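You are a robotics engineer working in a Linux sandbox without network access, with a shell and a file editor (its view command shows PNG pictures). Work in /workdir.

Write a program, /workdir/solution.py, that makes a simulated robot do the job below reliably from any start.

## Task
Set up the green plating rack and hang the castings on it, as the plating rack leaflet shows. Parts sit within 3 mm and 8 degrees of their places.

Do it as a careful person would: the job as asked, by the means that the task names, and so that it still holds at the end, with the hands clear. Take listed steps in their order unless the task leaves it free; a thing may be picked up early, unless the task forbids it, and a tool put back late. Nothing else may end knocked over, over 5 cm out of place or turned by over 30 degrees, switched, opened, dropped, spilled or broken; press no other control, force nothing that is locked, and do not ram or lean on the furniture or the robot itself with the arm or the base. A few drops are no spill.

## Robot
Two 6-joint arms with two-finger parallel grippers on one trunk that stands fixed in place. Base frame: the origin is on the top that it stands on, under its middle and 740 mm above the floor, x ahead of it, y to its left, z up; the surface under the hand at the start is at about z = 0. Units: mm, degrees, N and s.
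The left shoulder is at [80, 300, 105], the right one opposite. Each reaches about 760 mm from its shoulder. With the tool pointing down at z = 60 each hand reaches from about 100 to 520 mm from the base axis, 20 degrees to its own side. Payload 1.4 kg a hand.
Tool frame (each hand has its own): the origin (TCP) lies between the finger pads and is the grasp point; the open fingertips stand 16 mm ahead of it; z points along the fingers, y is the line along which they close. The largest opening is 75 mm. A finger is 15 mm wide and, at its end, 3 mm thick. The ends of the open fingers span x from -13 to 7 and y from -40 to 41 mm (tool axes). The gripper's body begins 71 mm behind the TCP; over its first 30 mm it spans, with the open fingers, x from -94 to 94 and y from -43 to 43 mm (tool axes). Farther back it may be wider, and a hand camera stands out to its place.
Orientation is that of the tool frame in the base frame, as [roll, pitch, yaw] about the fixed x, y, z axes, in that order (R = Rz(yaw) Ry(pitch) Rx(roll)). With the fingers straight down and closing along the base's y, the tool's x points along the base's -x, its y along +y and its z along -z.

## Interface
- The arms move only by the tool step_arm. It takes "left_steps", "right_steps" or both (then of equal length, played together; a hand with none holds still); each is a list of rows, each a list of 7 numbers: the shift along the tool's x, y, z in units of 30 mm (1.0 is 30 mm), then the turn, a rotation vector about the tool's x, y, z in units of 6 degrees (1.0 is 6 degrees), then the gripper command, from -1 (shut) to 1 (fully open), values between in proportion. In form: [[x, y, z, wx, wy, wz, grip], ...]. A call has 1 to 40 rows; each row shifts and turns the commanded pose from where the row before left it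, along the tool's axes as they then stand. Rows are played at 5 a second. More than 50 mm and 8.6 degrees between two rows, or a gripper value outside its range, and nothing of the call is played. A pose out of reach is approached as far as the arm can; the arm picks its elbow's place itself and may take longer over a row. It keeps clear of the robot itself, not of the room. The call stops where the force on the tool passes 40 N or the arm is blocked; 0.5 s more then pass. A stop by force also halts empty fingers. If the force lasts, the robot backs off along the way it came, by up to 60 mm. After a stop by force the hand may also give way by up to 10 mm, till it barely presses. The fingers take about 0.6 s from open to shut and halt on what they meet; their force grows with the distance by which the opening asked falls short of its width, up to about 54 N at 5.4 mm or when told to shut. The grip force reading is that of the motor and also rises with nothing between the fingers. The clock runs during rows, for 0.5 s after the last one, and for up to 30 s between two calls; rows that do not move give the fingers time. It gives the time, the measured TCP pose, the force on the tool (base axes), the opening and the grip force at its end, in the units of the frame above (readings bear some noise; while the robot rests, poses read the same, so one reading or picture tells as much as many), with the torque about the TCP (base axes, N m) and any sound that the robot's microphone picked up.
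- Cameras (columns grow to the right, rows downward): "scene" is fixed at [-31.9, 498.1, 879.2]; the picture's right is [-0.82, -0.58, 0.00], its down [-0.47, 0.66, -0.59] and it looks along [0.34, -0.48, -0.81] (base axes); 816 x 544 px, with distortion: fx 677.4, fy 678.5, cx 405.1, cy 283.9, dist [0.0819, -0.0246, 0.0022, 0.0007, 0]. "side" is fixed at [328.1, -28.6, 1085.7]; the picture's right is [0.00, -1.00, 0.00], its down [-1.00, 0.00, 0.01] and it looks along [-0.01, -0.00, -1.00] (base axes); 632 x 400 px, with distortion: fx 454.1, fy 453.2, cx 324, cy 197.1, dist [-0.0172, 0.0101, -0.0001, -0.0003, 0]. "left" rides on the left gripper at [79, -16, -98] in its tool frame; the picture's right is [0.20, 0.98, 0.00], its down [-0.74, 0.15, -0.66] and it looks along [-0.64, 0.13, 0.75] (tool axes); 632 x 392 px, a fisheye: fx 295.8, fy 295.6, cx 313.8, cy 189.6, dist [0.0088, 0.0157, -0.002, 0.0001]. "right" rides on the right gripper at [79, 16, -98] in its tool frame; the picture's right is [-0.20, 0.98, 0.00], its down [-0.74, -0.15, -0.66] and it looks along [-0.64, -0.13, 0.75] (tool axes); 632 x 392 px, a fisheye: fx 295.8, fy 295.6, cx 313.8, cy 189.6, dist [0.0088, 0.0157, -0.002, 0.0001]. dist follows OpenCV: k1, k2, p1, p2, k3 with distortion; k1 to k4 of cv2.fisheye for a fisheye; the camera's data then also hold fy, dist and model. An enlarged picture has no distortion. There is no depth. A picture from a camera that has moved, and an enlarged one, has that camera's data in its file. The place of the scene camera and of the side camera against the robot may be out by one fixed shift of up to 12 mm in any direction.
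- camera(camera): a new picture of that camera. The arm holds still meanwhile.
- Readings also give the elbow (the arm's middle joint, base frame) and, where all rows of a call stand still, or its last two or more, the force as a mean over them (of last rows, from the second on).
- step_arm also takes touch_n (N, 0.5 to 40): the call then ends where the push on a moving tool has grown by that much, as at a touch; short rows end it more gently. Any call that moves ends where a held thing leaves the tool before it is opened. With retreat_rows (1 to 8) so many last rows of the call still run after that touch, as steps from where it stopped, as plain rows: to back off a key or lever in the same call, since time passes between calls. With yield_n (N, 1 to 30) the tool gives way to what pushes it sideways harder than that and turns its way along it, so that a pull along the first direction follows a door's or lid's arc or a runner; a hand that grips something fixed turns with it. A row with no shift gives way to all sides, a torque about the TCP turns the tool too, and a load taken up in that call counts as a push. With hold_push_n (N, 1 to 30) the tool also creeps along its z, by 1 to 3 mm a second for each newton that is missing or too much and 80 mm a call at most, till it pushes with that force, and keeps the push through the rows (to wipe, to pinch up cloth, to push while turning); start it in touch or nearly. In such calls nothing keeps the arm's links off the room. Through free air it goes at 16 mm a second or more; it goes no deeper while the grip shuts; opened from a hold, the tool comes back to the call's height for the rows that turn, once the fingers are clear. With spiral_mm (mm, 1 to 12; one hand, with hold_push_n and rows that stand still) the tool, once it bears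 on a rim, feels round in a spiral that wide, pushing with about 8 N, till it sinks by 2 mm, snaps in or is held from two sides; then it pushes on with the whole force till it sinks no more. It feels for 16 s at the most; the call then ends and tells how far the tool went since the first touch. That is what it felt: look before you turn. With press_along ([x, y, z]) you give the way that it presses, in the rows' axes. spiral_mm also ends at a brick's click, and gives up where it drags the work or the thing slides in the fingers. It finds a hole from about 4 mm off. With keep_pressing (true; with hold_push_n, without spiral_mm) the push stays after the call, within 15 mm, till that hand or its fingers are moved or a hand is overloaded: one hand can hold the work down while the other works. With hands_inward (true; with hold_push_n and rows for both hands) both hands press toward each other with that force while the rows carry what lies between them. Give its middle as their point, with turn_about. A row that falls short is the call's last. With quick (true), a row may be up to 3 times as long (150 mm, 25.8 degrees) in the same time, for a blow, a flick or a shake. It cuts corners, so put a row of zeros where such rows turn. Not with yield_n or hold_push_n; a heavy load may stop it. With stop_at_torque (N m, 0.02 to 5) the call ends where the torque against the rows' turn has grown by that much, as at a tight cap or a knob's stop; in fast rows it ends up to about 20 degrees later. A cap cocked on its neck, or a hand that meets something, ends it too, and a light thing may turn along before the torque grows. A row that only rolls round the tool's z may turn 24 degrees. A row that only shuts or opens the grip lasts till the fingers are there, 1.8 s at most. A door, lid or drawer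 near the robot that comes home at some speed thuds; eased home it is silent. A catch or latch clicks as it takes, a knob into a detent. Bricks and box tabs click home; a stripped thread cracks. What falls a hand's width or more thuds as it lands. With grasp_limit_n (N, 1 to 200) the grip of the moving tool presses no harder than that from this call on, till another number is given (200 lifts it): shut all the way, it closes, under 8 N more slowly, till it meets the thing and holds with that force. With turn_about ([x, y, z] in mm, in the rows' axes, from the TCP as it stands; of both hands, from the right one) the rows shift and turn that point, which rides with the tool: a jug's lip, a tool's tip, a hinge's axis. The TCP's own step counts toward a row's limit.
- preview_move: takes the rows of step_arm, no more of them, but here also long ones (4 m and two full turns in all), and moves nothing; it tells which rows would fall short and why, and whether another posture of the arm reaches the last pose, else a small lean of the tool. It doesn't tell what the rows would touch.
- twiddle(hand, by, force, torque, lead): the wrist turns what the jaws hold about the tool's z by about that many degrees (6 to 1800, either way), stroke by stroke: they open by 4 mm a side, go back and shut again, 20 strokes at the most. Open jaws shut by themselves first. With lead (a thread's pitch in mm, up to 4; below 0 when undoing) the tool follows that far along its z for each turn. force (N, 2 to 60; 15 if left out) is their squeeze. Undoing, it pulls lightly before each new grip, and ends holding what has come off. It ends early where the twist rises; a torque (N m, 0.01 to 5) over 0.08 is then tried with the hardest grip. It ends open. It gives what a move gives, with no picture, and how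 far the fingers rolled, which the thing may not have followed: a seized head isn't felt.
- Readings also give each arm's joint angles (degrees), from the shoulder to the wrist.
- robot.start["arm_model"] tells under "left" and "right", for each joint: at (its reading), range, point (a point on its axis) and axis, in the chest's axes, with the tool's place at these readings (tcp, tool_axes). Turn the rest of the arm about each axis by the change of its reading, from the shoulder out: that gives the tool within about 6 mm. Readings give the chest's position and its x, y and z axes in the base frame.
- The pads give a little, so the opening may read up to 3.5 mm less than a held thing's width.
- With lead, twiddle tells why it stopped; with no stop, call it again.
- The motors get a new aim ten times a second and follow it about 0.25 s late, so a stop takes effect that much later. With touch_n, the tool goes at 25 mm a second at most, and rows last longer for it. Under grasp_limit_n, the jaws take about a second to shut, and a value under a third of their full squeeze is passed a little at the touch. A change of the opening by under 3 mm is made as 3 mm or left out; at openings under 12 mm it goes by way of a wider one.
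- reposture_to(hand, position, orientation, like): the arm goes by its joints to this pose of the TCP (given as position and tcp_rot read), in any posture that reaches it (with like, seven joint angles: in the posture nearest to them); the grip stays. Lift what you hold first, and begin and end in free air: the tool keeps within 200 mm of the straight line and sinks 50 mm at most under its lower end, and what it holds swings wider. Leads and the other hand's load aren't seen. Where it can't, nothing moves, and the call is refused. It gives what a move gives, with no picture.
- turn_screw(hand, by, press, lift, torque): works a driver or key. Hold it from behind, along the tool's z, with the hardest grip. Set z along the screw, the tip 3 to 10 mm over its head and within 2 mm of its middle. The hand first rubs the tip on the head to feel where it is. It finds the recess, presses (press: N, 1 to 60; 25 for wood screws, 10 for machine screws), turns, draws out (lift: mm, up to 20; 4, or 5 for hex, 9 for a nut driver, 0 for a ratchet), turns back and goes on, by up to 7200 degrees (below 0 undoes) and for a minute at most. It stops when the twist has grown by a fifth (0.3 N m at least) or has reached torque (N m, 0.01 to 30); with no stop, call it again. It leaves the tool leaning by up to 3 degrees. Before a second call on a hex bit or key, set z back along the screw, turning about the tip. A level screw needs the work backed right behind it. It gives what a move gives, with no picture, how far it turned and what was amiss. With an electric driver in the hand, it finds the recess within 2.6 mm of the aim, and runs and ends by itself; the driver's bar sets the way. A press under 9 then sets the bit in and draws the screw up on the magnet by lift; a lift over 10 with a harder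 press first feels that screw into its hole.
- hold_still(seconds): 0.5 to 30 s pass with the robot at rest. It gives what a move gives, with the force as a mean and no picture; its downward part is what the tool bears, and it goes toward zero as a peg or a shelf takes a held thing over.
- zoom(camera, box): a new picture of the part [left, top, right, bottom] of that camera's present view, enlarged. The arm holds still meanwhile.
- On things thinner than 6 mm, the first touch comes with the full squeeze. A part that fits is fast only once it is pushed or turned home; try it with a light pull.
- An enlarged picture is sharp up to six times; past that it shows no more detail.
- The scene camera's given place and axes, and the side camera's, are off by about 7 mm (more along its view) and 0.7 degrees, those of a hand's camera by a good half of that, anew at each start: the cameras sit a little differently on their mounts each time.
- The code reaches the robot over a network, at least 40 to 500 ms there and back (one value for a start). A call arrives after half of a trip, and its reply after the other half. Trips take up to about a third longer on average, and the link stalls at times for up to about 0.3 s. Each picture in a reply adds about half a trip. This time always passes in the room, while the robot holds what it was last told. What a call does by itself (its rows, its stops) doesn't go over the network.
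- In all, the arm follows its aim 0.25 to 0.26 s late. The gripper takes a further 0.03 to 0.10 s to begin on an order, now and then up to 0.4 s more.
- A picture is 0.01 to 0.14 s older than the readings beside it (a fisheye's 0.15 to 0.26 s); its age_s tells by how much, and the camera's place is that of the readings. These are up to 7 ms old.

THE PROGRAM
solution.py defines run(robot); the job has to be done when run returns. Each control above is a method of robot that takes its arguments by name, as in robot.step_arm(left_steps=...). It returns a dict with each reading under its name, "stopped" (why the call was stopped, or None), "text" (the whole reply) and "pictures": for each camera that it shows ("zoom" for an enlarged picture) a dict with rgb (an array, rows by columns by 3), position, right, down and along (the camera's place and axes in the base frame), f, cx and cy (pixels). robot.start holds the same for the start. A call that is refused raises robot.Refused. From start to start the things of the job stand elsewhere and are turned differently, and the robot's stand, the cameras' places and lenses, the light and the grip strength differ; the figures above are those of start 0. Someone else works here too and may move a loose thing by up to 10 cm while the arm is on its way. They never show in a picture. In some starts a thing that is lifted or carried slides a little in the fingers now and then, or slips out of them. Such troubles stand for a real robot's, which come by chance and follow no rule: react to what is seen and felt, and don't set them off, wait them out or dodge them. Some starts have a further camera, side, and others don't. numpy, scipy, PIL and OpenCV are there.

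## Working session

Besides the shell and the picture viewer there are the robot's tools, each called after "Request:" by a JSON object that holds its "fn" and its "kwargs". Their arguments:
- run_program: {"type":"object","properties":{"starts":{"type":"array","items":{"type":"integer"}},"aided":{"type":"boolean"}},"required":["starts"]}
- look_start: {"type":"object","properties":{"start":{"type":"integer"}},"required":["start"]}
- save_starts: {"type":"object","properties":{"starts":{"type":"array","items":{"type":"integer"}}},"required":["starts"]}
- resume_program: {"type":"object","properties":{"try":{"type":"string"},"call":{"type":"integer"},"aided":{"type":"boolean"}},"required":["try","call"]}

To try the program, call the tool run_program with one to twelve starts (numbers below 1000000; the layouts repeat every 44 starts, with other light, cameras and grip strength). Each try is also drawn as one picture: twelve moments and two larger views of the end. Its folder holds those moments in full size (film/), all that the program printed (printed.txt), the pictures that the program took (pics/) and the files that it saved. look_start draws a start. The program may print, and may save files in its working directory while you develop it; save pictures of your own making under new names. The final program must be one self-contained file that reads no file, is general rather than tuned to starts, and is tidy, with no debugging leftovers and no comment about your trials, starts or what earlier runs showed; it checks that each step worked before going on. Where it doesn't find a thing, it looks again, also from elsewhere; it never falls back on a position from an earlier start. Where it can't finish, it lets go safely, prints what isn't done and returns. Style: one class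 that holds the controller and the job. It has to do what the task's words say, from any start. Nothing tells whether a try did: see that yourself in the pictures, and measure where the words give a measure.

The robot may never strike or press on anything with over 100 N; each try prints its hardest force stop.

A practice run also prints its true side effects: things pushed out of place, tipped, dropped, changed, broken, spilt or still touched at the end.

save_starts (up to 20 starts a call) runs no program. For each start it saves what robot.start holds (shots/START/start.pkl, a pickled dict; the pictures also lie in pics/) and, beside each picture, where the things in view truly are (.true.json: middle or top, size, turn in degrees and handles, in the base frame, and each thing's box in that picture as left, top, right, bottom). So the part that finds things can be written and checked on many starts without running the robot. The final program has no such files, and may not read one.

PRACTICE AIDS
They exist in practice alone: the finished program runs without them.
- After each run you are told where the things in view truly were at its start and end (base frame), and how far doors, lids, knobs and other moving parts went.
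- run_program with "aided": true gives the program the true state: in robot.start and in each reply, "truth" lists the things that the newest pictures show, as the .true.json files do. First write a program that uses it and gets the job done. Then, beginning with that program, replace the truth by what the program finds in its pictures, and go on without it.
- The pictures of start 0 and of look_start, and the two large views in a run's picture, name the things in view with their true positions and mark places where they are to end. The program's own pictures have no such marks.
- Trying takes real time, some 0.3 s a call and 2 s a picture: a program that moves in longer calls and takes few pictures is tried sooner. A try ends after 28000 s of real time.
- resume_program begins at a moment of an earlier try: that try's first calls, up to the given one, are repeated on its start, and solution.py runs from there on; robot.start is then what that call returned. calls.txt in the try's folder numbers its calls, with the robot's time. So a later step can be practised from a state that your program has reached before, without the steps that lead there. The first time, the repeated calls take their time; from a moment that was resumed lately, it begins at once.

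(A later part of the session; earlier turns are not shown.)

View /workdir/m.png

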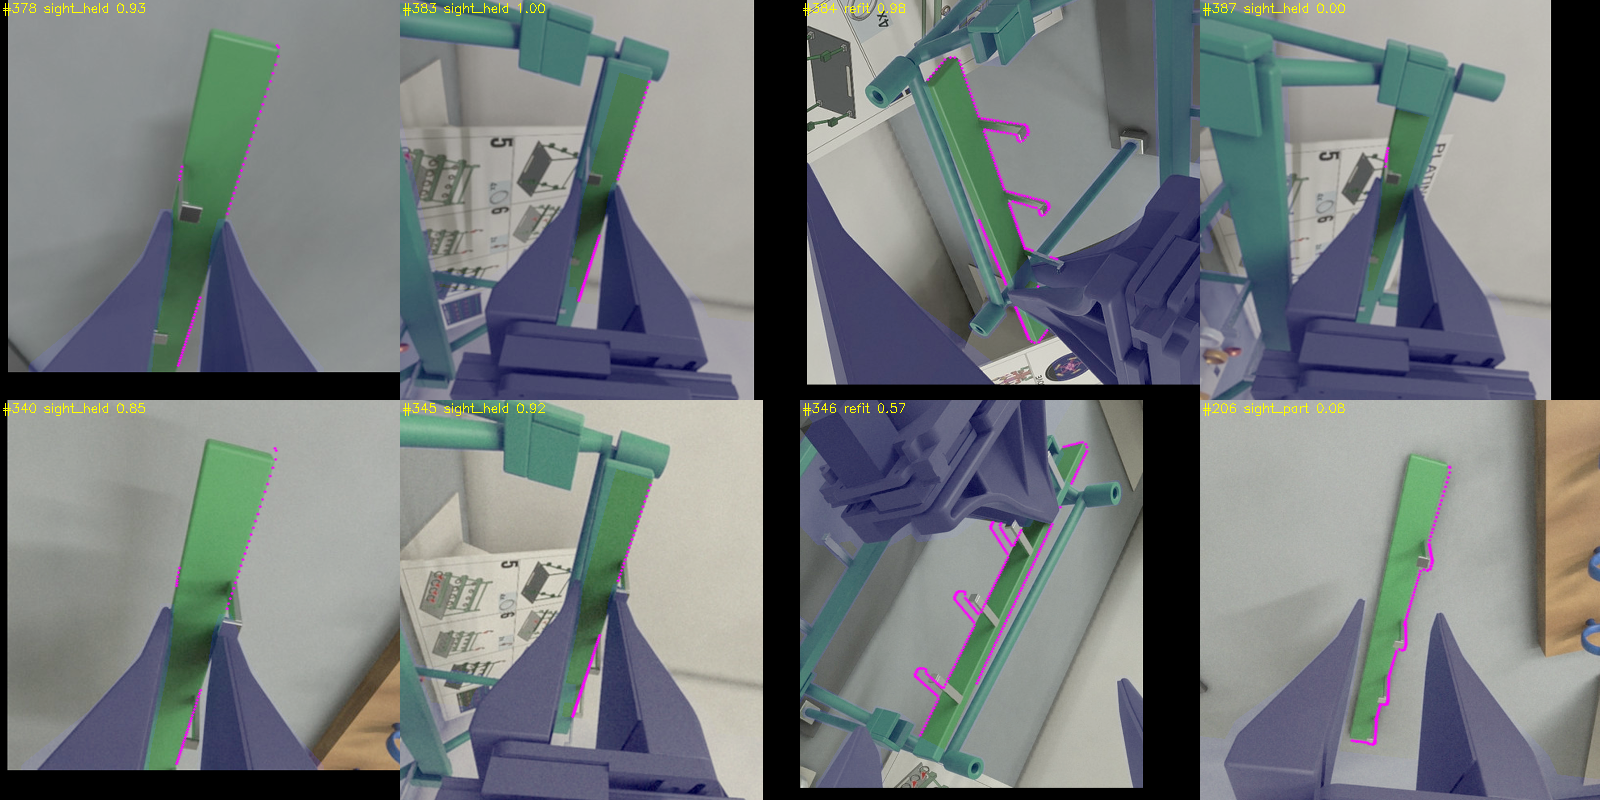

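```bash
cd /workdir && ls && cat mk.sh && cat t.py t2.py && wc -l src/*.py
```

```text
__pycache__
a1.py
a10.py
a11.py
a12.py
a13.py
a14.py
a15.py
a16.py
a17.py
a18.py
a19.py
a2.py
a20.py
a21.py
a22.py
a23.py
a24.py
a25.py
a26.py
a27.py
a28.py
a29.py
a3.py
a30.py
a31.py
a32.py
a33.py
a34.py
a35.py
a36.py
a37.py
a4.py
a5.py
a6.py
a7.py
a8.py
a9.py
ba3.py
ba_rack.py
base1.py
chk.py
dv.py
e1.py
e2.py
ed.py
fake.py
fing.pkl
fk.sh
lg.sh
m.png
mk.sh
mont.py
old
pics
probe1.py
rack_ba2.pkl
runs
rv.pkl
rv.py
shots
sm.sh
solution.py
src
start0
t.py
t2.py
tg.py
tg2.py
tg3.py
tg4.py
tr.py
util.py
v.py
vis0.py
w.sh
x.py
x2.py
#!/bin/bash
# mk.sh [test file] : dev build;  mk.sh final : clean build
cd /workdir
if [ "$1" = final ]; then cat src/p*.py > solution.py; else cat src/p*.py src/over.txt src/dbg.txt ${1:-t.py} > solution.py; fi
python3 -m py_compile solution.py && wc -l solution.py
NOSIDE=False;MAXBAD=14;ATTEMPTS=10
def main(j):
    j.run()
NOSIDE=False;MAXBAD=4;ATTEMPTS=10
def main(j):
    for a in j.arms: j.raise_arm(a)
    j.get_ready();j.complete(j.seats[:1])
    GRASPS['bar']=GRASPS['bar'][22:]
    sd=j.set_down
    def f(*a): sd(*a);j.in_doubt=True
    j.set_down=f
    try: j.complete(j.seats[:3])
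    finally: del j.set_down
   125 src/p0.py
   187 src/p1.py
   316 src/p2.py
   477 src/p3.py
   458 src/p4.py
   651 src/p5.py
  2214 total
Run 021: bar sight fails only because side face is grey + 1.5px too strict at 5px/mm. dbg.pkl must stay <40MB (restarts).
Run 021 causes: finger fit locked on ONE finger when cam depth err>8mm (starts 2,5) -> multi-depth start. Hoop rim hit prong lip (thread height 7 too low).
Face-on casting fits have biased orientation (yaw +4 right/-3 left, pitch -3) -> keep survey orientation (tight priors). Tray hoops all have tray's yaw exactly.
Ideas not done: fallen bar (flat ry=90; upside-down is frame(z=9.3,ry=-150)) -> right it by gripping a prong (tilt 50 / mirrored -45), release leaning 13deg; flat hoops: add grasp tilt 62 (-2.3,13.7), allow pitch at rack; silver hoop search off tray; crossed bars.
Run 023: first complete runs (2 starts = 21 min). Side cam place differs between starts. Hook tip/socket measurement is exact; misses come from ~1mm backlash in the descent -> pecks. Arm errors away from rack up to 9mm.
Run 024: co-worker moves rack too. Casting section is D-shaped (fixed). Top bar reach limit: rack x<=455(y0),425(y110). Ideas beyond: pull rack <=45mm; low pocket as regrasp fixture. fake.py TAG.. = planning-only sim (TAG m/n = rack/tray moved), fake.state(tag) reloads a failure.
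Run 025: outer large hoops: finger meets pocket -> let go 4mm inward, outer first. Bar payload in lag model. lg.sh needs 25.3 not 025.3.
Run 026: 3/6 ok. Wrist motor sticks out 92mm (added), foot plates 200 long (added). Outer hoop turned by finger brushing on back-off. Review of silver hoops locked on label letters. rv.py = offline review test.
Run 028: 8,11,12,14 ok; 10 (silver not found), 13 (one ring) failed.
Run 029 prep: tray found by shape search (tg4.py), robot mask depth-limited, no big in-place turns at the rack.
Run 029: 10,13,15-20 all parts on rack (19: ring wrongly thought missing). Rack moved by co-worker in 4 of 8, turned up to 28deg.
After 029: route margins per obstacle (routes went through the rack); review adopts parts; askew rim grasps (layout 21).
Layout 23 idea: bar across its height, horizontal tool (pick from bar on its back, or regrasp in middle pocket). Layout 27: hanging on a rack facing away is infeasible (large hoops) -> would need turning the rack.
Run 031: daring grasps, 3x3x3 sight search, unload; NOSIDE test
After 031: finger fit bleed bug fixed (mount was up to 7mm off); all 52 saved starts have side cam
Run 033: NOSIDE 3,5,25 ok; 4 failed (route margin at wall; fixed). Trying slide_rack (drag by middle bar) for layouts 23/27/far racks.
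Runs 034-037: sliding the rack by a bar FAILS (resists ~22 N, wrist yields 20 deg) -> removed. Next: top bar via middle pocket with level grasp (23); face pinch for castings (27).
```

```bash
cd /workdir && cat src/p0.py src/p1.py src/p2.py
```

```text
"""Sets up the plating rack: three bars, twelve castings and two hooks.

Every thing is found by fitting the outline of its shape to enlarged pictures.  The rack's frame doubles as the
gauge by which the arms and the cameras are calibrated.  Lengths are in mm, angles in degrees, poses are 4 x 4.
"""
import functools
import itertools
from types import SimpleNamespace as Bag

import cv2
import numpy as np
from numpy.linalg import inv, norm
from scipy import ndimage
from scipy.sparse.csgraph import dijkstra
from scipy.spatial import ConvexHull
from scipy.spatial.distance import cdist
from scipy.spatial.transform import Rotation

# ---------------------------------------------------------------- poses and kinematics

UP = np.array([0., 0., 1.])
JOINTS = [((60, 300, 104.9), 2), ((20, 0, 0), 1), ((0, 0, 264), 1), ((-60, 0, 245), 1), ((0, 0, 74), 0),
          ((0, 0, 0), 2)]  # each joint's offset from the one before, and its axis
TCP = np.array([44, 0, 166.27])
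LOWEST = np.array([-148., -88, 25, -88, -84, -118])
HIGHEST = np.array([148., 118, 175, 88, 84, 118])


def unit(v):
    v = np.asarray(v, float)
    return v / (norm(v, axis=-1, keepdims=True) + 1e-12)


def frame(x=0., y=0., z=0., rx=0., ry=0., rz=0.):
    """The pose with this position and rotation vector."""
    pose = np.eye(4)
    pose[:3, :3] = cv2.Rodrigues(np.radians([rx, ry, rz]))[0]
    pose[:3, 3] = x, y, z
    return pose


def twist(pose):
    """The six numbers from which frame() makes this pose."""
    return np.r_[pose[:3, 3], np.degrees(cv2.Rodrigues(pose[:3, :3].copy())[0].ravel())]


def apply(pose, points):
    return np.asarray(points, float) @ pose[:3, :3].T + pose[:3, 3]


def heading(pose):
    return np.degrees(np.arctan2(pose[1, 0], pose[0, 0]))


def carrier(about):
    """Takes a small motion from the frame `about` into the frame in which that is given."""
    carry = np.kron(np.eye(2), about[:3, :3])
    carry[:3, 3:] = np.radians(np.cross(about[:3, 3], about[:3, :3].T).T)
    return carry


def spread(sigmas, about=np.eye(4)):
    """The covariance of a small motion whose six parts are independent in the frame `about`."""
    return carrier(about) @ np.diag(np.square(sigmas)) @ carrier(about).T


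def chain(side, q):
    """The frames of the six joints and of the tool."""
    pose, frames = np.eye(4), []
    for (offset, axis), angle in zip(JOINTS, np.radians(q)):
        step, a, b = np.eye(4), (axis + 1) % 3, (axis + 2) % 3
        step[a, a] = step[b, b] = np.cos(angle)
        step[b, a], step[a, b] = np.sin(angle), -np.sin(angle)
        step[:3, 3] = offset[0], side * offset[1], offset[2]
        pose = pose @ step
        frames.append(pose)
    tool = pose.copy()
    tool[:3, 3] = apply(pose, TCP)
    return np.array(frames + [tool])


def joint_axes(frames):
    return np.array([pose[:3, axis] for pose, (_, axis) in zip(frames, JOINTS)])


def jacobian(frames, point):
    """Shift of `point` and turn of the tool, in base axes, for a degree of each joint."""
    axes = joint_axes(frames)
    return np.vstack([np.radians(np.cross(axes, point - frames[:6, :3, 3])).T, axes.T])


def gravity(frames):
    """The rough torque (N m) that the arm's own weight puts on each joint."""
    at = frames[:6, :3, 3]
    masses = np.array([0, 1.4, 1., .8, 0, .8])
    centres = np.vstack([(at[:5] + at[1:]) / 2, apply(frames[5], [3, 0, 70])])
    levers = np.einsum('jk,jkc->jc', np.triu(np.tile(masses, (6, 1))), centres[None] - at[:, None])
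    return 9.81e-3 * (np.cross(UP, levers) * joint_axes(frames)).sum(1)


def angles_for(side, pose):
    """The joint angles for one tool pose or a stack of them; NaN where it is out of reach."""
    axes = pose[..., :3, :3]
    wrist = pose[..., :3, 3] - axes @ TCP - np.multiply(JOINTS[0][0], [1, side, 1])
    swing = np.arctan2(wrist[..., 1], wrist[..., 0])
    cos, sin = np.cos(swing)[..., None], np.sin(swing)[..., None]
    out, across = cos * axes[..., 0, :] + sin * axes[..., 1, :], cos * axes[..., 1, :] - sin * axes[..., 0, :]
    pitch = np.arctan2(out[..., 2], axes[..., 2, 2]) % (2 * np.pi)
    reach = np.hypot(wrist[..., 0], wrist[..., 1]) - 20 - 74 * np.sin(pitch)
    height = wrist[..., 2] - 74 * np.cos(pitch)
    upper, fore = 264, np.hypot(60, 245)
    bend = (reach ** 2 + height ** 2 - upper ** 2 - fore ** 2) / (2 * upper * fore)
    bend = np.arccos(np.where(abs(bend) <= 1, bend, np.nan))
    shoulder = np.arctan2(reach, height) - np.arctan2(fore * np.sin(bend), upper + fore * np.cos(bend))
    elbow = bend + np.arctan2(60, 245)
    return np.degrees(np.stack([swing, shoulder, elbow, pitch - shoulder - elbow,
                                -np.arcsin(np.clip(across[..., 2], -1, 1)),
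                                np.arctan2(across[..., 0], across[..., 1])], -1))


def leeway(q):
    """How many degrees are left to the nearest joint limit, or until the wrist comes too near to the first joint's axis."""
    wrist = 20 + np.sin(np.radians(np.cumsum(q[..., 1:4], -1) - [0, 14, 0])) @ [264, 252, 74]
    return np.nan_to_num(np.minimum(np.minimum(q - LOWEST, HIGHEST - q).min(-1), (wrist - 50) / 5), nan=-99.)


# ---------------------------------------------------------------- shapes
# A shape has edges (rows of point, tangent, two limits for the outward normal, radius), convex hulls that
# paint it into a picture, and rounded boxes (pose, half sizes and radius) for keeping clear of it.

CORNERS = np.array(list(itertools.product((-1., 1.), repeat=3)))


def edge_rows(points, tangent, limit_a=0., limit_b=0., radius=0.):
    rows = np.zeros((len(points), 13))
    rows[:, :3], rows[:, 3:6], rows[:, 6:9], rows[:, 9:12], rows[:, 12] = points, tangent, limit_a, limit_b, radius
    return rows


def dotted(a, b, spacing):
    count = max(1, round(norm(b - a) / spacing))
    return a + (b - a) * ((np.arange(count) + .5) / count)[:, None]


def convex(points, spacing=3., radius=0.):
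    points = np.array(points, float)
    hull, edges = ConvexHull(points), []
    for i, neighbours in enumerate(hull.neighbors):
        for j in neighbours[neighbours > i]:
            m, n = hull.equations[[i, j], :3]
            if m @ n < .9999:
                a, b = points[np.intersect1d(hull.simplices[i], hull.simplices[j])]
                edges.append(edge_rows(dotted(a, b, spacing), unit(b - a), m - n * (m @ n), n - m * (m @ n), radius))
    return Bag(edges=np.vstack(edges), hulls=[points], boxes=[])


def brick(corner_a, corner_b, spacing=3., radius=.5):
    middle, half = np.add(corner_a, corner_b) / 2, abs(np.subtract(corner_a, corner_b)) / 2 - radius
    return Bag(edges=convex(middle + CORNERS * half, spacing, radius).edges,
               hulls=[middle + CORNERS * (half + .7 * radius)], boxes=[(frame(*middle), [*half, radius])])


def rod(a, b, radius, spacing=4., ends=False):
    a, b = np.array(a, float), np.array(b, float)
    pose, along = frame(*(a + b) / 2), unit(b - a)
    first = unit(np.cross(along, np.eye(3)[np.argmin(abs(along))]))
    pose[:3, :3] = np.array([first, np.cross(along, first), along]).T
    angles = np.arange(16)[:, None] * np.pi / 8
    spokes = np.cos(angles) * pose[:3, 0] + np.sin(angles) * pose[:3, 1]
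    edges = [edge_rows(dotted(a, b, spacing), along, radius=radius)]
    if ends:
        edges += [edge_rows(end + radius * spokes, np.cross(along, spokes), way, spokes)
                  for end, way in ((a, -along), (b, along))]
    size = [radius / 4, radius / 4, max(0, norm(b - a) / 2 - .75 * radius), .75 * radius]
    return Bag(edges=np.vstack(edges), hulls=[np.vstack([a + radius * spokes, b + radius * spokes])],
               boxes=[(pose, size if ends else [0, 0, norm(b - a) / 2, radius])])


def union(pieces, colour, coloured_from=-np.inf, sheen=0.):
    """A shape that is bare steel up to x = coloured_from, and looks grey at angles whose sine is below `sheen`."""
    boxes = [box for piece in pieces for box in piece.boxes]
    hulls = np.array([np.resize(hull, (32, 3)) for piece in pieces for hull in piece.hulls])
    low, high = hulls.min((0, 1)), hulls.max((0, 1))
    edges = np.vstack([piece.edges for piece in pieces])
    sparse = np.unique((edges[:, :3] / 6).round(), axis=0, return_index=True)[1]
    return Bag(edges=edges, hulls=hulls, colour=colour, coloured_from=coloured_from, sheen=sheen,
               middle=(low + high) / 2, half=(high - low) / 2, balls=edges[sparse][:, [0, 1, 2, 12]],
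               box_poses=np.array([inv(pose) for pose, _ in boxes]), box_sizes=np.array([size for _, size in boxes]))


# The rack's frame has its origin under the middle of its plate, x to the back and y to the left.
POCKETS = [(-59.9, 77.06), (-14.9, 127.06), (30.1, 177.06)]  # x and top, from the low bar to the top bar
POCKET_DEPTH = 15.
PLATE = np.array([85., 125., 4.])  # half its length and width, and its thickness
POST_X, POST_Y, POST_TOP = 64., 108., 215.
PRONGS = (-78., -26., 26., 78.)
RADIUS = {'ring': 11.7, 'medium hoop': 15., 'large hoop': 18.}
WALL = 2.3


def rack_shape():
    pieces = [rod([63.9, -POST_Y, 190.3], [63.9, POST_Y, 190.3], 3.7)]
    rail_tops = [(x + 5.8, top - 19) for x, top in POCKETS[1:]] + [(67.2, 187.3)]
    for side in (-1, 1):
        y = side * POST_Y
        pieces += [rod([POST_X, y, 12], [POST_X, y, 193], 3.77), rod([-69.2, y, 12], [-58.4, y, 58], 3.77),
                   rod([POST_X, y, 193.3], [POST_X, y, POST_TOP], 6.76, 2, ends=True)]
        for (x, top), (rail_x, rail_z) in zip(POCKETS, rail_tops):
            pieces += [brick([x - 7.46, side * 100.1, top - 22.7], [x + 7.46, side * 119.8, top]),
                       rod([x + 6.3, y, top - 19], [rail_x, y, rail_z], 3.77)]
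        for x in (-70, POST_X):
            pieces[0].boxes += brick([x - 8, y - 8, 0], [x + 8, y + 8, 10]).boxes
    pieces[0].boxes += brick(PLATE * [-1, -1, -2], PLATE).boxes
    return union(pieces, 'green')


def bar_shape(with_body, with_prongs):
    """Origin in its middle, y along it, prongs toward -x; with the edges of its green body, its bare prongs or both."""
    body = [brick([-3, -115.5, -9], [3, 115.5, 9], 2, .9)]
    prongs = [brick([-25, y - 2.5, -9], [end, y + 2.5, top], 1.5, .2)
              for y in PRONGS for end, top in ((-3, -7), (-23.4, -3.5))]
    for piece in body * (not with_body) + prongs * (not with_prongs):
        piece.edges = piece.edges[:0]
    shape = union(body + prongs, 'green', -3.1, .27 * with_prongs)
    shape.balls = np.vstack([shape.balls, [[x, y, -6.5, 2.5] for x in (-22.5, -13) for y in PRONGS]])
    return shape


def casting_shape(radius, colour):
    """Origin in the middle, axis along x.  The more its rim mirrors the room, the smaller it looks."""
    scale = {'copper': 1.006, 'gold': 1.002, 'silver': .995}[colour]
    section = [(way * x, scale * (radius - depth)) for way in (-1, 1)
               for x, depth in ((3.3, WALL), (3.55, 1.4), (3.15, .35), (1.1, 0))]
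    angles = np.linspace(0, 2 * np.pi, 25)
    pieces = [convex([[x, r * np.cos(a), r * np.sin(a)] for x, r in section for a in pair], 1.6)
              for pair in zip(angles, angles[1:])]
    pieces[0].boxes = [(frame(rx=angle), [2.5, radius - 1, .4 * radius - 1, 1]) for angle in (0, 45, 90, 135)]
    return union(pieces, colour)


def hook_shape():
    """Origin in the middle of the collar, stem toward -z, curl toward +x."""
    curl = [[13 - 13 * np.cos(a), 0, 26 + 13 * np.sin(a)] for a in np.linspace(0, np.pi, 9)]
    wire = [[0, 0, 6.9]] + curl
    pieces = [brick([-5.9, -5.9, -6.9], [5.9, 5.9, 6.9], 1.5), rod([0, 0, -23.8], [0, 0, -6.9], 2.9, 1.5, ends=True),
              rod(curl[-1], [26, 0, 16], 2.75, 1.5, ends=True)]
    return union(pieces + [rod(a, b, 2.75, 1.5) for a, b in zip(wire, wire[1:])], 'copper')


SHAPES = {'frame': rack_shape(), 'bar': bar_shape(True, False), 'prongs': bar_shape(False, True), 'hook': hook_shape(),
          'ring': casting_shape(RADIUS['ring'], 'copper'),
          'medium hoop': casting_shape(RADIUS['medium hoop'], 'gold'),
          'large hoop': casting_shape(RADIUS['large hoop'], 'silver'),
          'tray': union([brick([-80, -76, 0], [80, 76, 12])], 'pale')}
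CLOSE_UPS = {**SHAPES, 'bar': bar_shape(True, True)}

# A finger's cross-sections in the tool frame, less their rounding: z, from x, to x, inner and outer face.
FINGER = np.array([[15.3, -2.9, 5.8, .76, 2.3], [6, -11.8, 6.3, .65, 3.8], [-8, -22.6, 6.2, .8, 6],
                   [-22, -34.8, 7, 1.6, 10.1], [-36, -50.2, 6.8, 3.2, 16.4], [-52, -94, 7.3, 3.2, 26],
                   [-66, -94, 7.3, 3.2, 27]])
FINGER_ROUNDING = .7


@functools.lru_cache
def hand_shape(opening):
    """The hand as its own camera sees it, with the edges of the fingers' ends."""
    pieces = [convex([[x, way * (opening / 2 + y), cut[0]] for cut in pair for x in cut[1:3] for y in cut[3:]],
                     1.5, FINGER_ROUNDING) for way in (-1, 1) for pair in zip(FINGER, FINGER[1:])]
    shape = union(pieces + [brick([-94, -66, -88], [9, 66, -58])], 'dark')
    shape.edges = shape.edges[shape.edges[:, 2] > -33]
    return shape


@functools.lru_cache
def hand_balls(side, opening):
    """Balls (x, y, z, radius) that cover the hand, with a margin that grows away from the fingertips."""
    balls = []
    for z in (15.3, 11.5, 7, 1, -6, -15, -25, -36, -44, -52, -64):
        low, high, inner, outer = (np.interp(-z, -FINGER[:, 0], FINGER[:, k]) for k in range(1, 5))
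        margin = FINGER_ROUNDING + .08 * (16 - z)
        balls += [[x, way * (opening / 2 + y), z, margin] for way in (-1, 1) for y in (inner, outer)
                  for x in np.linspace(low, high, 2 + int((high - low) / (7 + 2 * margin)))]
    balls += [[x, y, -74, 20] for x in np.linspace(-83, -4, 5) for y in np.linspace(-32, 32, 4)]
    balls += [[-44, 0, z, 42] for z in (-105, -135, -166)]
    balls += [[-15 + 103 * k, -18 * side * k, -120 + 12 * k, 16] for k in np.linspace(0, .8, 6)]
    return np.array(balls + [[88, -18 * side, -108, 24]])


def link_balls(frames):
    """Balls that cover an arm from its foot to its wrist, and the motor that stands out there."""
    at = frames[:, :3, 3]
    spine = [at[0] * [1, 1, .4], at[1], at[2], apply(frames[2], [-60, 0, 50]), at[3], at[4]]
    return np.array([[*(a + (b - a) * k), 50] for a, b in zip(spine, spine[1:])
                     for k in np.linspace(0, 1, 2 + int(norm(b - a) / 45))]
                    + [[*apply(frames[4], [-out, 0, 0]), 43] for out in (42, 68)])


def box_distance(points, half):
    outside = abs(points) - half
    return norm(np.maximum(outside, 0), axis=-1) + np.minimum(outside.max(-1), 0)


def gap_to(shape, pose, balls, enough):
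    """The least distance from the balls to a shape, or `enough` where it is more."""
    points = (balls[:, :3] - pose[:3, 3]) @ pose[:3, :3]
    near = box_distance(points - shape.middle, shape.half) - balls[:, 3] < enough + shape.half.max() / 5
    if not near.any():
        return enough
    local = points[near] @ shape.box_poses[:, :3, :3].transpose(0, 2, 1) + shape.box_poses[:, None, :3, 3]
    sizes = shape.box_sizes[:, None]
< truncated lines 311-367 >
...the more a pixel has of this colour."""
    if colour not in view.cache:
        red, green, blue = cv2.split(cv2.GaussianBlur(view.rgb.astype(np.float32), (0, 0), .9))
        if colour == 'green':
            value = (green - np.maximum(red, blue)) / (green + 30)
        elif colour in ('copper', 'gold'):
            value = (red - blue) / (red + blue + 25)
        elif colour == 'silver':
            value = np.log(red + green + blue + 90) + 2 * (blue - red) / (red + blue + 100)
        else:
            value = np.log(red + green + blue + 90) * (-1 if colour == 'dark' else 1)
        view.cache[colour] = value
    return view.cache[colour]


def colour_response(view, colour, at, normals):
    """How well the picture shows, at each pixel in `at`, an edge of that colour with that row's normal (1: just)."""
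    if ('slope', colour) not in view.cache:
        value = tint(view, colour) / (-8 * EDGE_STRENGTH[colour])
        view.cache['slope', colour] = np.dstack([cv2.Sobel(value, -1, 1, 0), cv2.Sobel(value, -1, 0, 1)])
    slope = sample(view.cache['slope', colour], at)
    nx, ny = normals.astype(np.float32).T[:, :, None]
    across, along = slope[..., 0] * nx + slope[..., 1] * ny, slope[..., 1] * nx - slope[..., 0] * ny
    return (abs(across) if colour == 'silver' else across) - .8 * abs(along)


def edge_response(view, shape, points, at, normals):
    """The same for the edges at these points of a shape."""
    response, bare = colour_response(view, shape.colour, at, normals), points[:, 0] < shape.coloured_from
    if bare.any():
        response[bare] = colour_response(view, 'silver', at[bare], normals[bare])
    return response


def outline(view, shape, pose, hidden):
    """The visible points of a shape's outline: in its own frame, as pixels, with their outward normals."""
    to_camera = inv(view.pose) @ pose
    edges = np.vstack([shape.edges, shape.edges])
    rays = unit(edges[:, :3] - inv(to_camera)[:3, 3])
    normals = unit(np.cross(edges[:, 3:6], rays)) * np.repeat([[1], [-1]], len(shape.edges), 0)
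    keep = np.ones(len(edges), bool)
    for limit in (edges[:, 6:9], edges[:, 9:12]):
        glancing = shape.sheen * (edges[:, 12] > .4) * ((rays * limit).sum(1) > 0)
        keep &= (normals * limit).sum(1) >= glancing
    points = (edges[:, :3] + normals * edges[:, 12:])[keep]
    normals = unit(normals[keep] @ to_camera[:2, :3].T)
    local = apply(to_camera, points)
    at = pixels(view, local)
    keep = np.nonzero((local[:, 2] > 20) & (at > 5).all(1) & (at < np.subtract(hidden.shape[::-1], 6)).all(1))[0]
    covered = paint(view, shape.hulls, pose, hidden.copy())
    for step in (1.7, 3.5):
        probe = (at[keep] + step * normals[keep]).round().astype(int)
        keep = keep[covered[probe[:, 1], probe[:, 0]] == 0]
    return points[keep], at[keep], normals[keep]


def outline_length(view, shape, pose):
    """How many points a shape's outline would have if nothing hid it and the picture had no border."""
    roomy = Bag(f=view.f, pose=view.pose, centre=view.centre + 800 - project(view, pose[:3, 3]))
    return max(1, len(outline(roomy, shape, pose, np.zeros((1600, 1600), np.uint8))[0]))


def sensitivity(view, pose, points, normals):
    """How far each point's pixel moves along its normal for a small motion of the shape."""
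    to_camera = inv(view.pose) @ pose
    local = apply(to_camera, points)
    rows = np.c_[normals, -(normals * local[:, :2]).sum(1) / local[:, 2]] * view.f / local[:, 2:] @ to_camera[:3, :3]
    return np.c_[rows, np.radians(np.cross(points, rows))]


def slide(view, shape, pose, cov, hidden):
    """Moves a pose, within what its covariance allows, by the shift in the picture that suits its outline best."""
    points, at, normals = outline(view, shape, pose, hidden)
    if len(points) < 12:
        return 0., pose
    moves = sensitivity(view, pose, np.tile(points.mean(0), (2, 1)), np.eye(2))
    blur = moves @ cov @ moves.T + np.eye(2)
    reach = np.minimum(np.ceil(1.5 * np.sqrt(np.diag(blur))), 45)
    shifts = 2 * np.mgrid[-reach[0]:reach[0] + 1, -reach[1]:reach[1] + 1].transpose(1, 2, 0)
    some = slice(None, None, 1 + len(at) // 160)
    motions = cov @ moves.T @ inv(blur) @ shifts.reshape(-1, 2).T
    moved = np.dstack([sensitivity(view, pose, points[some], np.tile(axis, (len(at[some]), 1))).astype(np.float32)
                       @ motions.astype(np.float32) for axis in np.eye(2)])
    response = edge_response(view, shape, points[some], at[some, None].astype(np.float32) + moved, normals[some])
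    score = cv2.GaussianBlur(np.clip(response, 0, 1.5).mean(0).reshape(shifts.shape[:2]), (0, 0), .8)
    score = score * np.exp(-.03 * (shifts @ inv(blur) * shifts).sum(-1))
    return score.max(), pose @ frame(*motions[:, score.argmax()])


def nearest_edges(view, shape, points, at, normals, reach):
    """For each outline pixel, how far along its normal the likeliest edge lies, and whether there is one."""
    steps = np.arange(-reach - 1., reach + 2)
    response = edge_response(view, shape, points, at[:, None] + steps[:, None] * normals[:, None], normals)
    before, here, after = response[:, :-2], response[:, 1:-1], response[:, 2:]
    merit = ((here >= before) & (here > after) & (here > 1)) * np.sqrt(abs(here)) * np.exp(-(steps[1:-1] / reach) ** 2)
    best = np.arange(len(at)), merit.argmax(1)
    bend = np.minimum(before[best] - 2 * here[best] + after[best], -1e-6)
    return steps[1:-1][best[1]] + np.clip((before[best] - after[best]) / (2 * bend), -.5, .5), merit[best] > 0


def fit(view, shape, guess, cov, hidden, reaches=(12, 9, 7, 5, 4, 3), start=None):
    """Fits a shape's pose to a view.  The score is the share of its visible outline that lies on an edge."""
    pose = slide(view, shape, guess, cov, hidden)[1] if start is None else start
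    prior = information = inv(cov)
    for reach in reaches:
        points, at, normals = outline(view, shape, pose, hidden)
        count = len(points)
        if count < 12:
            return Bag(pose=guess, cov=cov, score=0., count=count)
        offsets, found = nearest_edges(view, shape, points, at, normals, reach)
        points, normals, targets = points[found], normals[found], (at + offsets[:, None] * normals)[found]
        for _ in range(3):
            misses = ((targets - project(view, apply(pose, points))) * normals).sum(1)
            weights = (3 / reach) ** 2 / (1 + (4 * misses / reach) ** 2) / 2
            rows = sensitivity(view, pose, points, normals)
            rows -= weights @ rows / (weights.sum() + BLEED[shape.colour] ** -2)
            information = rows.T @ (rows * weights[:, None]) + prior
            pull = rows.T @ (weights * misses) - prior @ twist(inv(guess) @ pose)
            pose = pose @ frame(*np.linalg.solve(information, pull))
    return Bag(pose=pose, cov=inv(information), score=(abs(misses) < 1.5).sum() / count, count=count)


def best_fit(view, shape, guesses, sigmas, hidden):
    """The best fit from several guesses, each uncertain by `sigmas` in upright axes."""
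    starts = []
    for guess in guesses:
        cov = spread(sigmas, inv(guess) @ frame(*guess[:3, 3]))
        starts.append((*slide(view, shape, guess, cov, hidden), guess, cov))
    starts.sort(key=lambda start: -start[0])
    fits = [fit(view, shape, guess, cov, hidden, start=pose) for _, pose, guess, cov in starts[:4]]
    return max(fits, key=lambda found: found.score * found.count / (found.count + 30))


def likeliest(fits, colour, margin=.12):
    """The first of these fits unless it lacks that margin and a later one is clearly better; None if none is good."""
    best = Bag(score=-1.)
    for found in fits:
        if found.score > best.score + .12 or found.score > GOOD_SCORE[colour] > best.score:
            best = found
        if best.score > GOOD_SCORE[colour] + margin:
            break
    return best if best.score > GOOD_SCORE[colour] else None


def support(view, shape, pose, hidden):
    """How strongly the picture shows a shape's outline just where it is."""
    points, at, normals = outline(view, shape, pose, hidden)
    if len(at) < 8:
        return 0.
    near = at[:, None] + np.arange(-1.5, 1.6)[:, None] * normals[:, None]
    return np.clip(edge_response(view, shape, points, near, normals).max(1), 0, 2).mean()


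def stands_out(view, shape, pose, hidden):
    """Whether a shape has more of its colour than what is around it.  A silver outline alone also fits a hole."""
    body = paint(view, shape.hulls, pose)
    inside, around = (tint(view, shape.colour)[mask > hidden] for mask in (body, grown(body, 7) - grown(body, 2)))
    return min(len(inside), len(around)) > 10 and np.percentile(inside, 70) - np.percentile(around, 70) > .05


def changes(view, before):
    """The pixels that differ from an earlier view by more than a shadow; the views' `marks` are the same four points."""
    new, warp = tint(view, 'pale'), cv2.getPerspectiveTransform(before.marks, view.marks)
    old = cv2.warpPerspective(tint(before, 'pale'), warp, new.shape[::-1], borderMode=cv2.BORDER_REPLICATE)
    shift = cv2.phaseCorrelate(*(image - cv2.blur(image, (9, 9)) for image in (old, new)))[0]
    change = new - ndimage.shift(old, np.clip(shift[::-1], -2, 2), order=1, mode='nearest')
    return (change > .08) | (change < -.3)


def filled(view, shape, pose, hidden, pixel_mask):
    """How much more of a mask lies within a shape's outline than around it."""
    body = paint(view, shape.hulls, pose)
    inside, around = (pixel_mask[mask > hidden] for mask in (body, grown(body, 7) - grown(body, 2)))
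    return (inside.sum() + 30) / (len(inside) + 60) - around.sum() / (len(around) + 60)


def bar_ends_show(view, pose, hidden):
    """Whether the green goes as far as a bar's ends and no farther.  Its outline also fits one prong along."""
    for middle in (-142, -89, 89, 142):
        at = project(view, apply(pose, np.linspace([0, middle - 14, 6], [0, middle + 14, 6], 12)))[None]
        green = sample(tint(view, 'green'), at)[sample(hidden, at, 1) == 0]
        if len(green) > 5 and (np.median(green) > .1) != (abs(middle) < 100):
            return False
    return True


def rack_guesses(view, unseen=0.):
    """Level poses at which the rack's frame covers the most green; what the robot hides counts as `unseen`."""
    blur = 4 * view.f / max(250, norm(view.pose[:3, 3] - [350, 0, 100]))
    green = cv2.resize((tint(view, 'green') > .12).astype(np.uint8), None, fx=.5, fy=.5)
    green = cv2.morphologyEx(green, cv2.MORPH_TOPHAT, np.ones((2 * int(2.5 * blur) + 1,) * 2, np.uint8))
    nearness = np.exp(-np.square(cv2.distanceTransform(1 - green, cv2.DIST_L2, 3) / blur))
    nearness = np.pad(np.maximum(nearness, unseen * cv2.resize(view.hidden, green.shape[::-1])), 1)
    places = np.mgrid[150:600:9., -500:500:9., 0:1].reshape(3, -1).T
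    to_camera, guesses = inv(view.pose), []
    for yaw in range(0, 360, 6):
        points = apply(to_camera @ frame(rz=yaw), SHAPES['frame'].balls[::7, :3])
        at = pixels(view, points + (places @ to_camera[:3, :3].T)[:, None]) / 2 + 1.5
        at = np.clip(at, 0, np.subtract(nearness.shape[::-1], 1)).astype(int)
        score = nearness[at[..., 1], at[..., 0]].mean(1)
        guesses.append((score.max(), frame(*places[score.argmax()], rz=yaw)))
    return [pose for _, pose in sorted(guesses, key=lambda guess: -guess[0])[:4]]


def tray_guesses(view, hidden, allowed):
    """Level poses on these cells of the map at which the tray covers a light square, if possible with gold on it."""
    at = project(view, MAP_CELLS + [0, 0, 12])
    seen = sample(hidden, at, 1) == 0
    if not (seen & allowed).any():
        return []
    light = sample(tint(view, 'pale'), at)
    light = np.clip(light - np.percentile(light[seen & (norm(MAP_CELLS, axis=-1) < 700)], 35), 0, .3)
    cells = np.mgrid[-33:34, -33:34, 0:1][..., 0].transpose(1, 2, 0) * MAP_CELL

    def mean(image, area, unseen=0.):
        total, weight = cv2.filter2D(np.float32(np.dstack([image * seen, seen])), -1, area / area.sum()).transpose(2, 0, 1)
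        return (total + .15 * unseen) / (weight + .15)

    scores = []
    for yaw in range(0, 90, 5):
        x, y, _ = apply(frame(rz=-yaw), cells).transpose(2, 0, 1)
        steps = [mean(light, (abs(out - 64) < 12) & (abs(along) < 76)) - mean(light, (abs(out - 92) < 12) & (abs(along) < 76), .05)
                 for out, along in ((x, y), (-x, y), (y, x), (-y, x))]
        scores.append(np.sum(steps, 0) + np.min(steps, 0))
    gold = mean(sample(tint(view, 'gold'), at) > .2, norm(cells, axis=-1) < 66)
    best = (np.max(scores, 0) + np.minimum(10 * gold, .2)) * allowed
    peaks = np.argwhere((best == ndimage.maximum_filter(best, 25)) & (best > .2))
    return [frame(*MAP_CELLS[cell], rz=5 * np.argmax(scores, 0)[cell])
            for cell in sorted(map(tuple, peaks), key=lambda cell: -best[cell])[:3]]


def table_and_clutter(view):
    """The pixels that show the bare table, something light or coloured on it, and plain surfaces of another colour."""
    smooth = cv2.GaussianBlur(np.dstack([tint(view, 'pale'), 4 * tint(view, 'copper'), tint(view, 'green')]), (0, 0), 1.)
    slope = np.sqrt((cv2.Sobel(smooth, -1, 1, 0) ** 2 + cv2.Sobel(smooth, -1, 0, 1) ** 2).sum(-1)) / 8
    near = (paint(view, [CORNERS * [180, 380, 0] + [270, 0, 0]]) > 0) & (view.hidden == 0)
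    calm = (slope < max(.011, 1.8 * np.median(slope[near]))) & (view.hidden == 0)
    off = smooth - np.median(smooth[near & calm], 0)
    light, colour = off[..., 0], norm(off[..., 1:], axis=-1)
    labels, count = ndimage.label(ndimage.binary_opening(calm & (colour < .13) & (abs(light) < .42), np.ones((5, 5))))
    typical = np.bincount(labels[(light > -.15) & (colour < .06)], minlength=count + 1)
    table = (typical > 80) & (typical > .25 * np.bincount(labels.ravel()))
    bare = ndimage.binary_dilation(table[labels] & (labels > 0), iterations=2)
    return bare, ~bare & ((light > -.1) | (colour > .1) & (light > -.35)), calm & (colour > .1)


def blobs(view, mask, height):
    """The patches of a mask as they would lie at that height: middle, heading, length, width and mean colour."""
    count, labels, stats, _ = cv2.connectedComponentsWithStats(
        cv2.morphologyEx(mask.astype(np.uint8), cv2.MORPH_CLOSE, np.ones((3, 3), np.uint8)))
    for label in range(1, count):
        if stats[label, cv2.CC_STAT_AREA] < 20:
            continue
        rows, columns = np.nonzero(labels == label)
        rays = np.c_[np.c_[columns, rows] - view.centre, np.full(len(rows), view.f)] @ view.pose[:3, :3].T
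        if (unit(rays)[:, 2] > -.3).any():
            continue
        spots = view.pose[:2, 3] + rays[:, :2] * (height - view.pose[2, 3]) / rays[:, 2:]
        middle, sides, angle = cv2.minAreaRect(spots.astype(np.float32))
        yield Bag(middle=np.r_[middle, height], heading=angle + 90 * (sides[1] > sides[0]), length=max(sides),
                  width=min(sides), rgb=view.rgb[rows, columns].mean(0))
```

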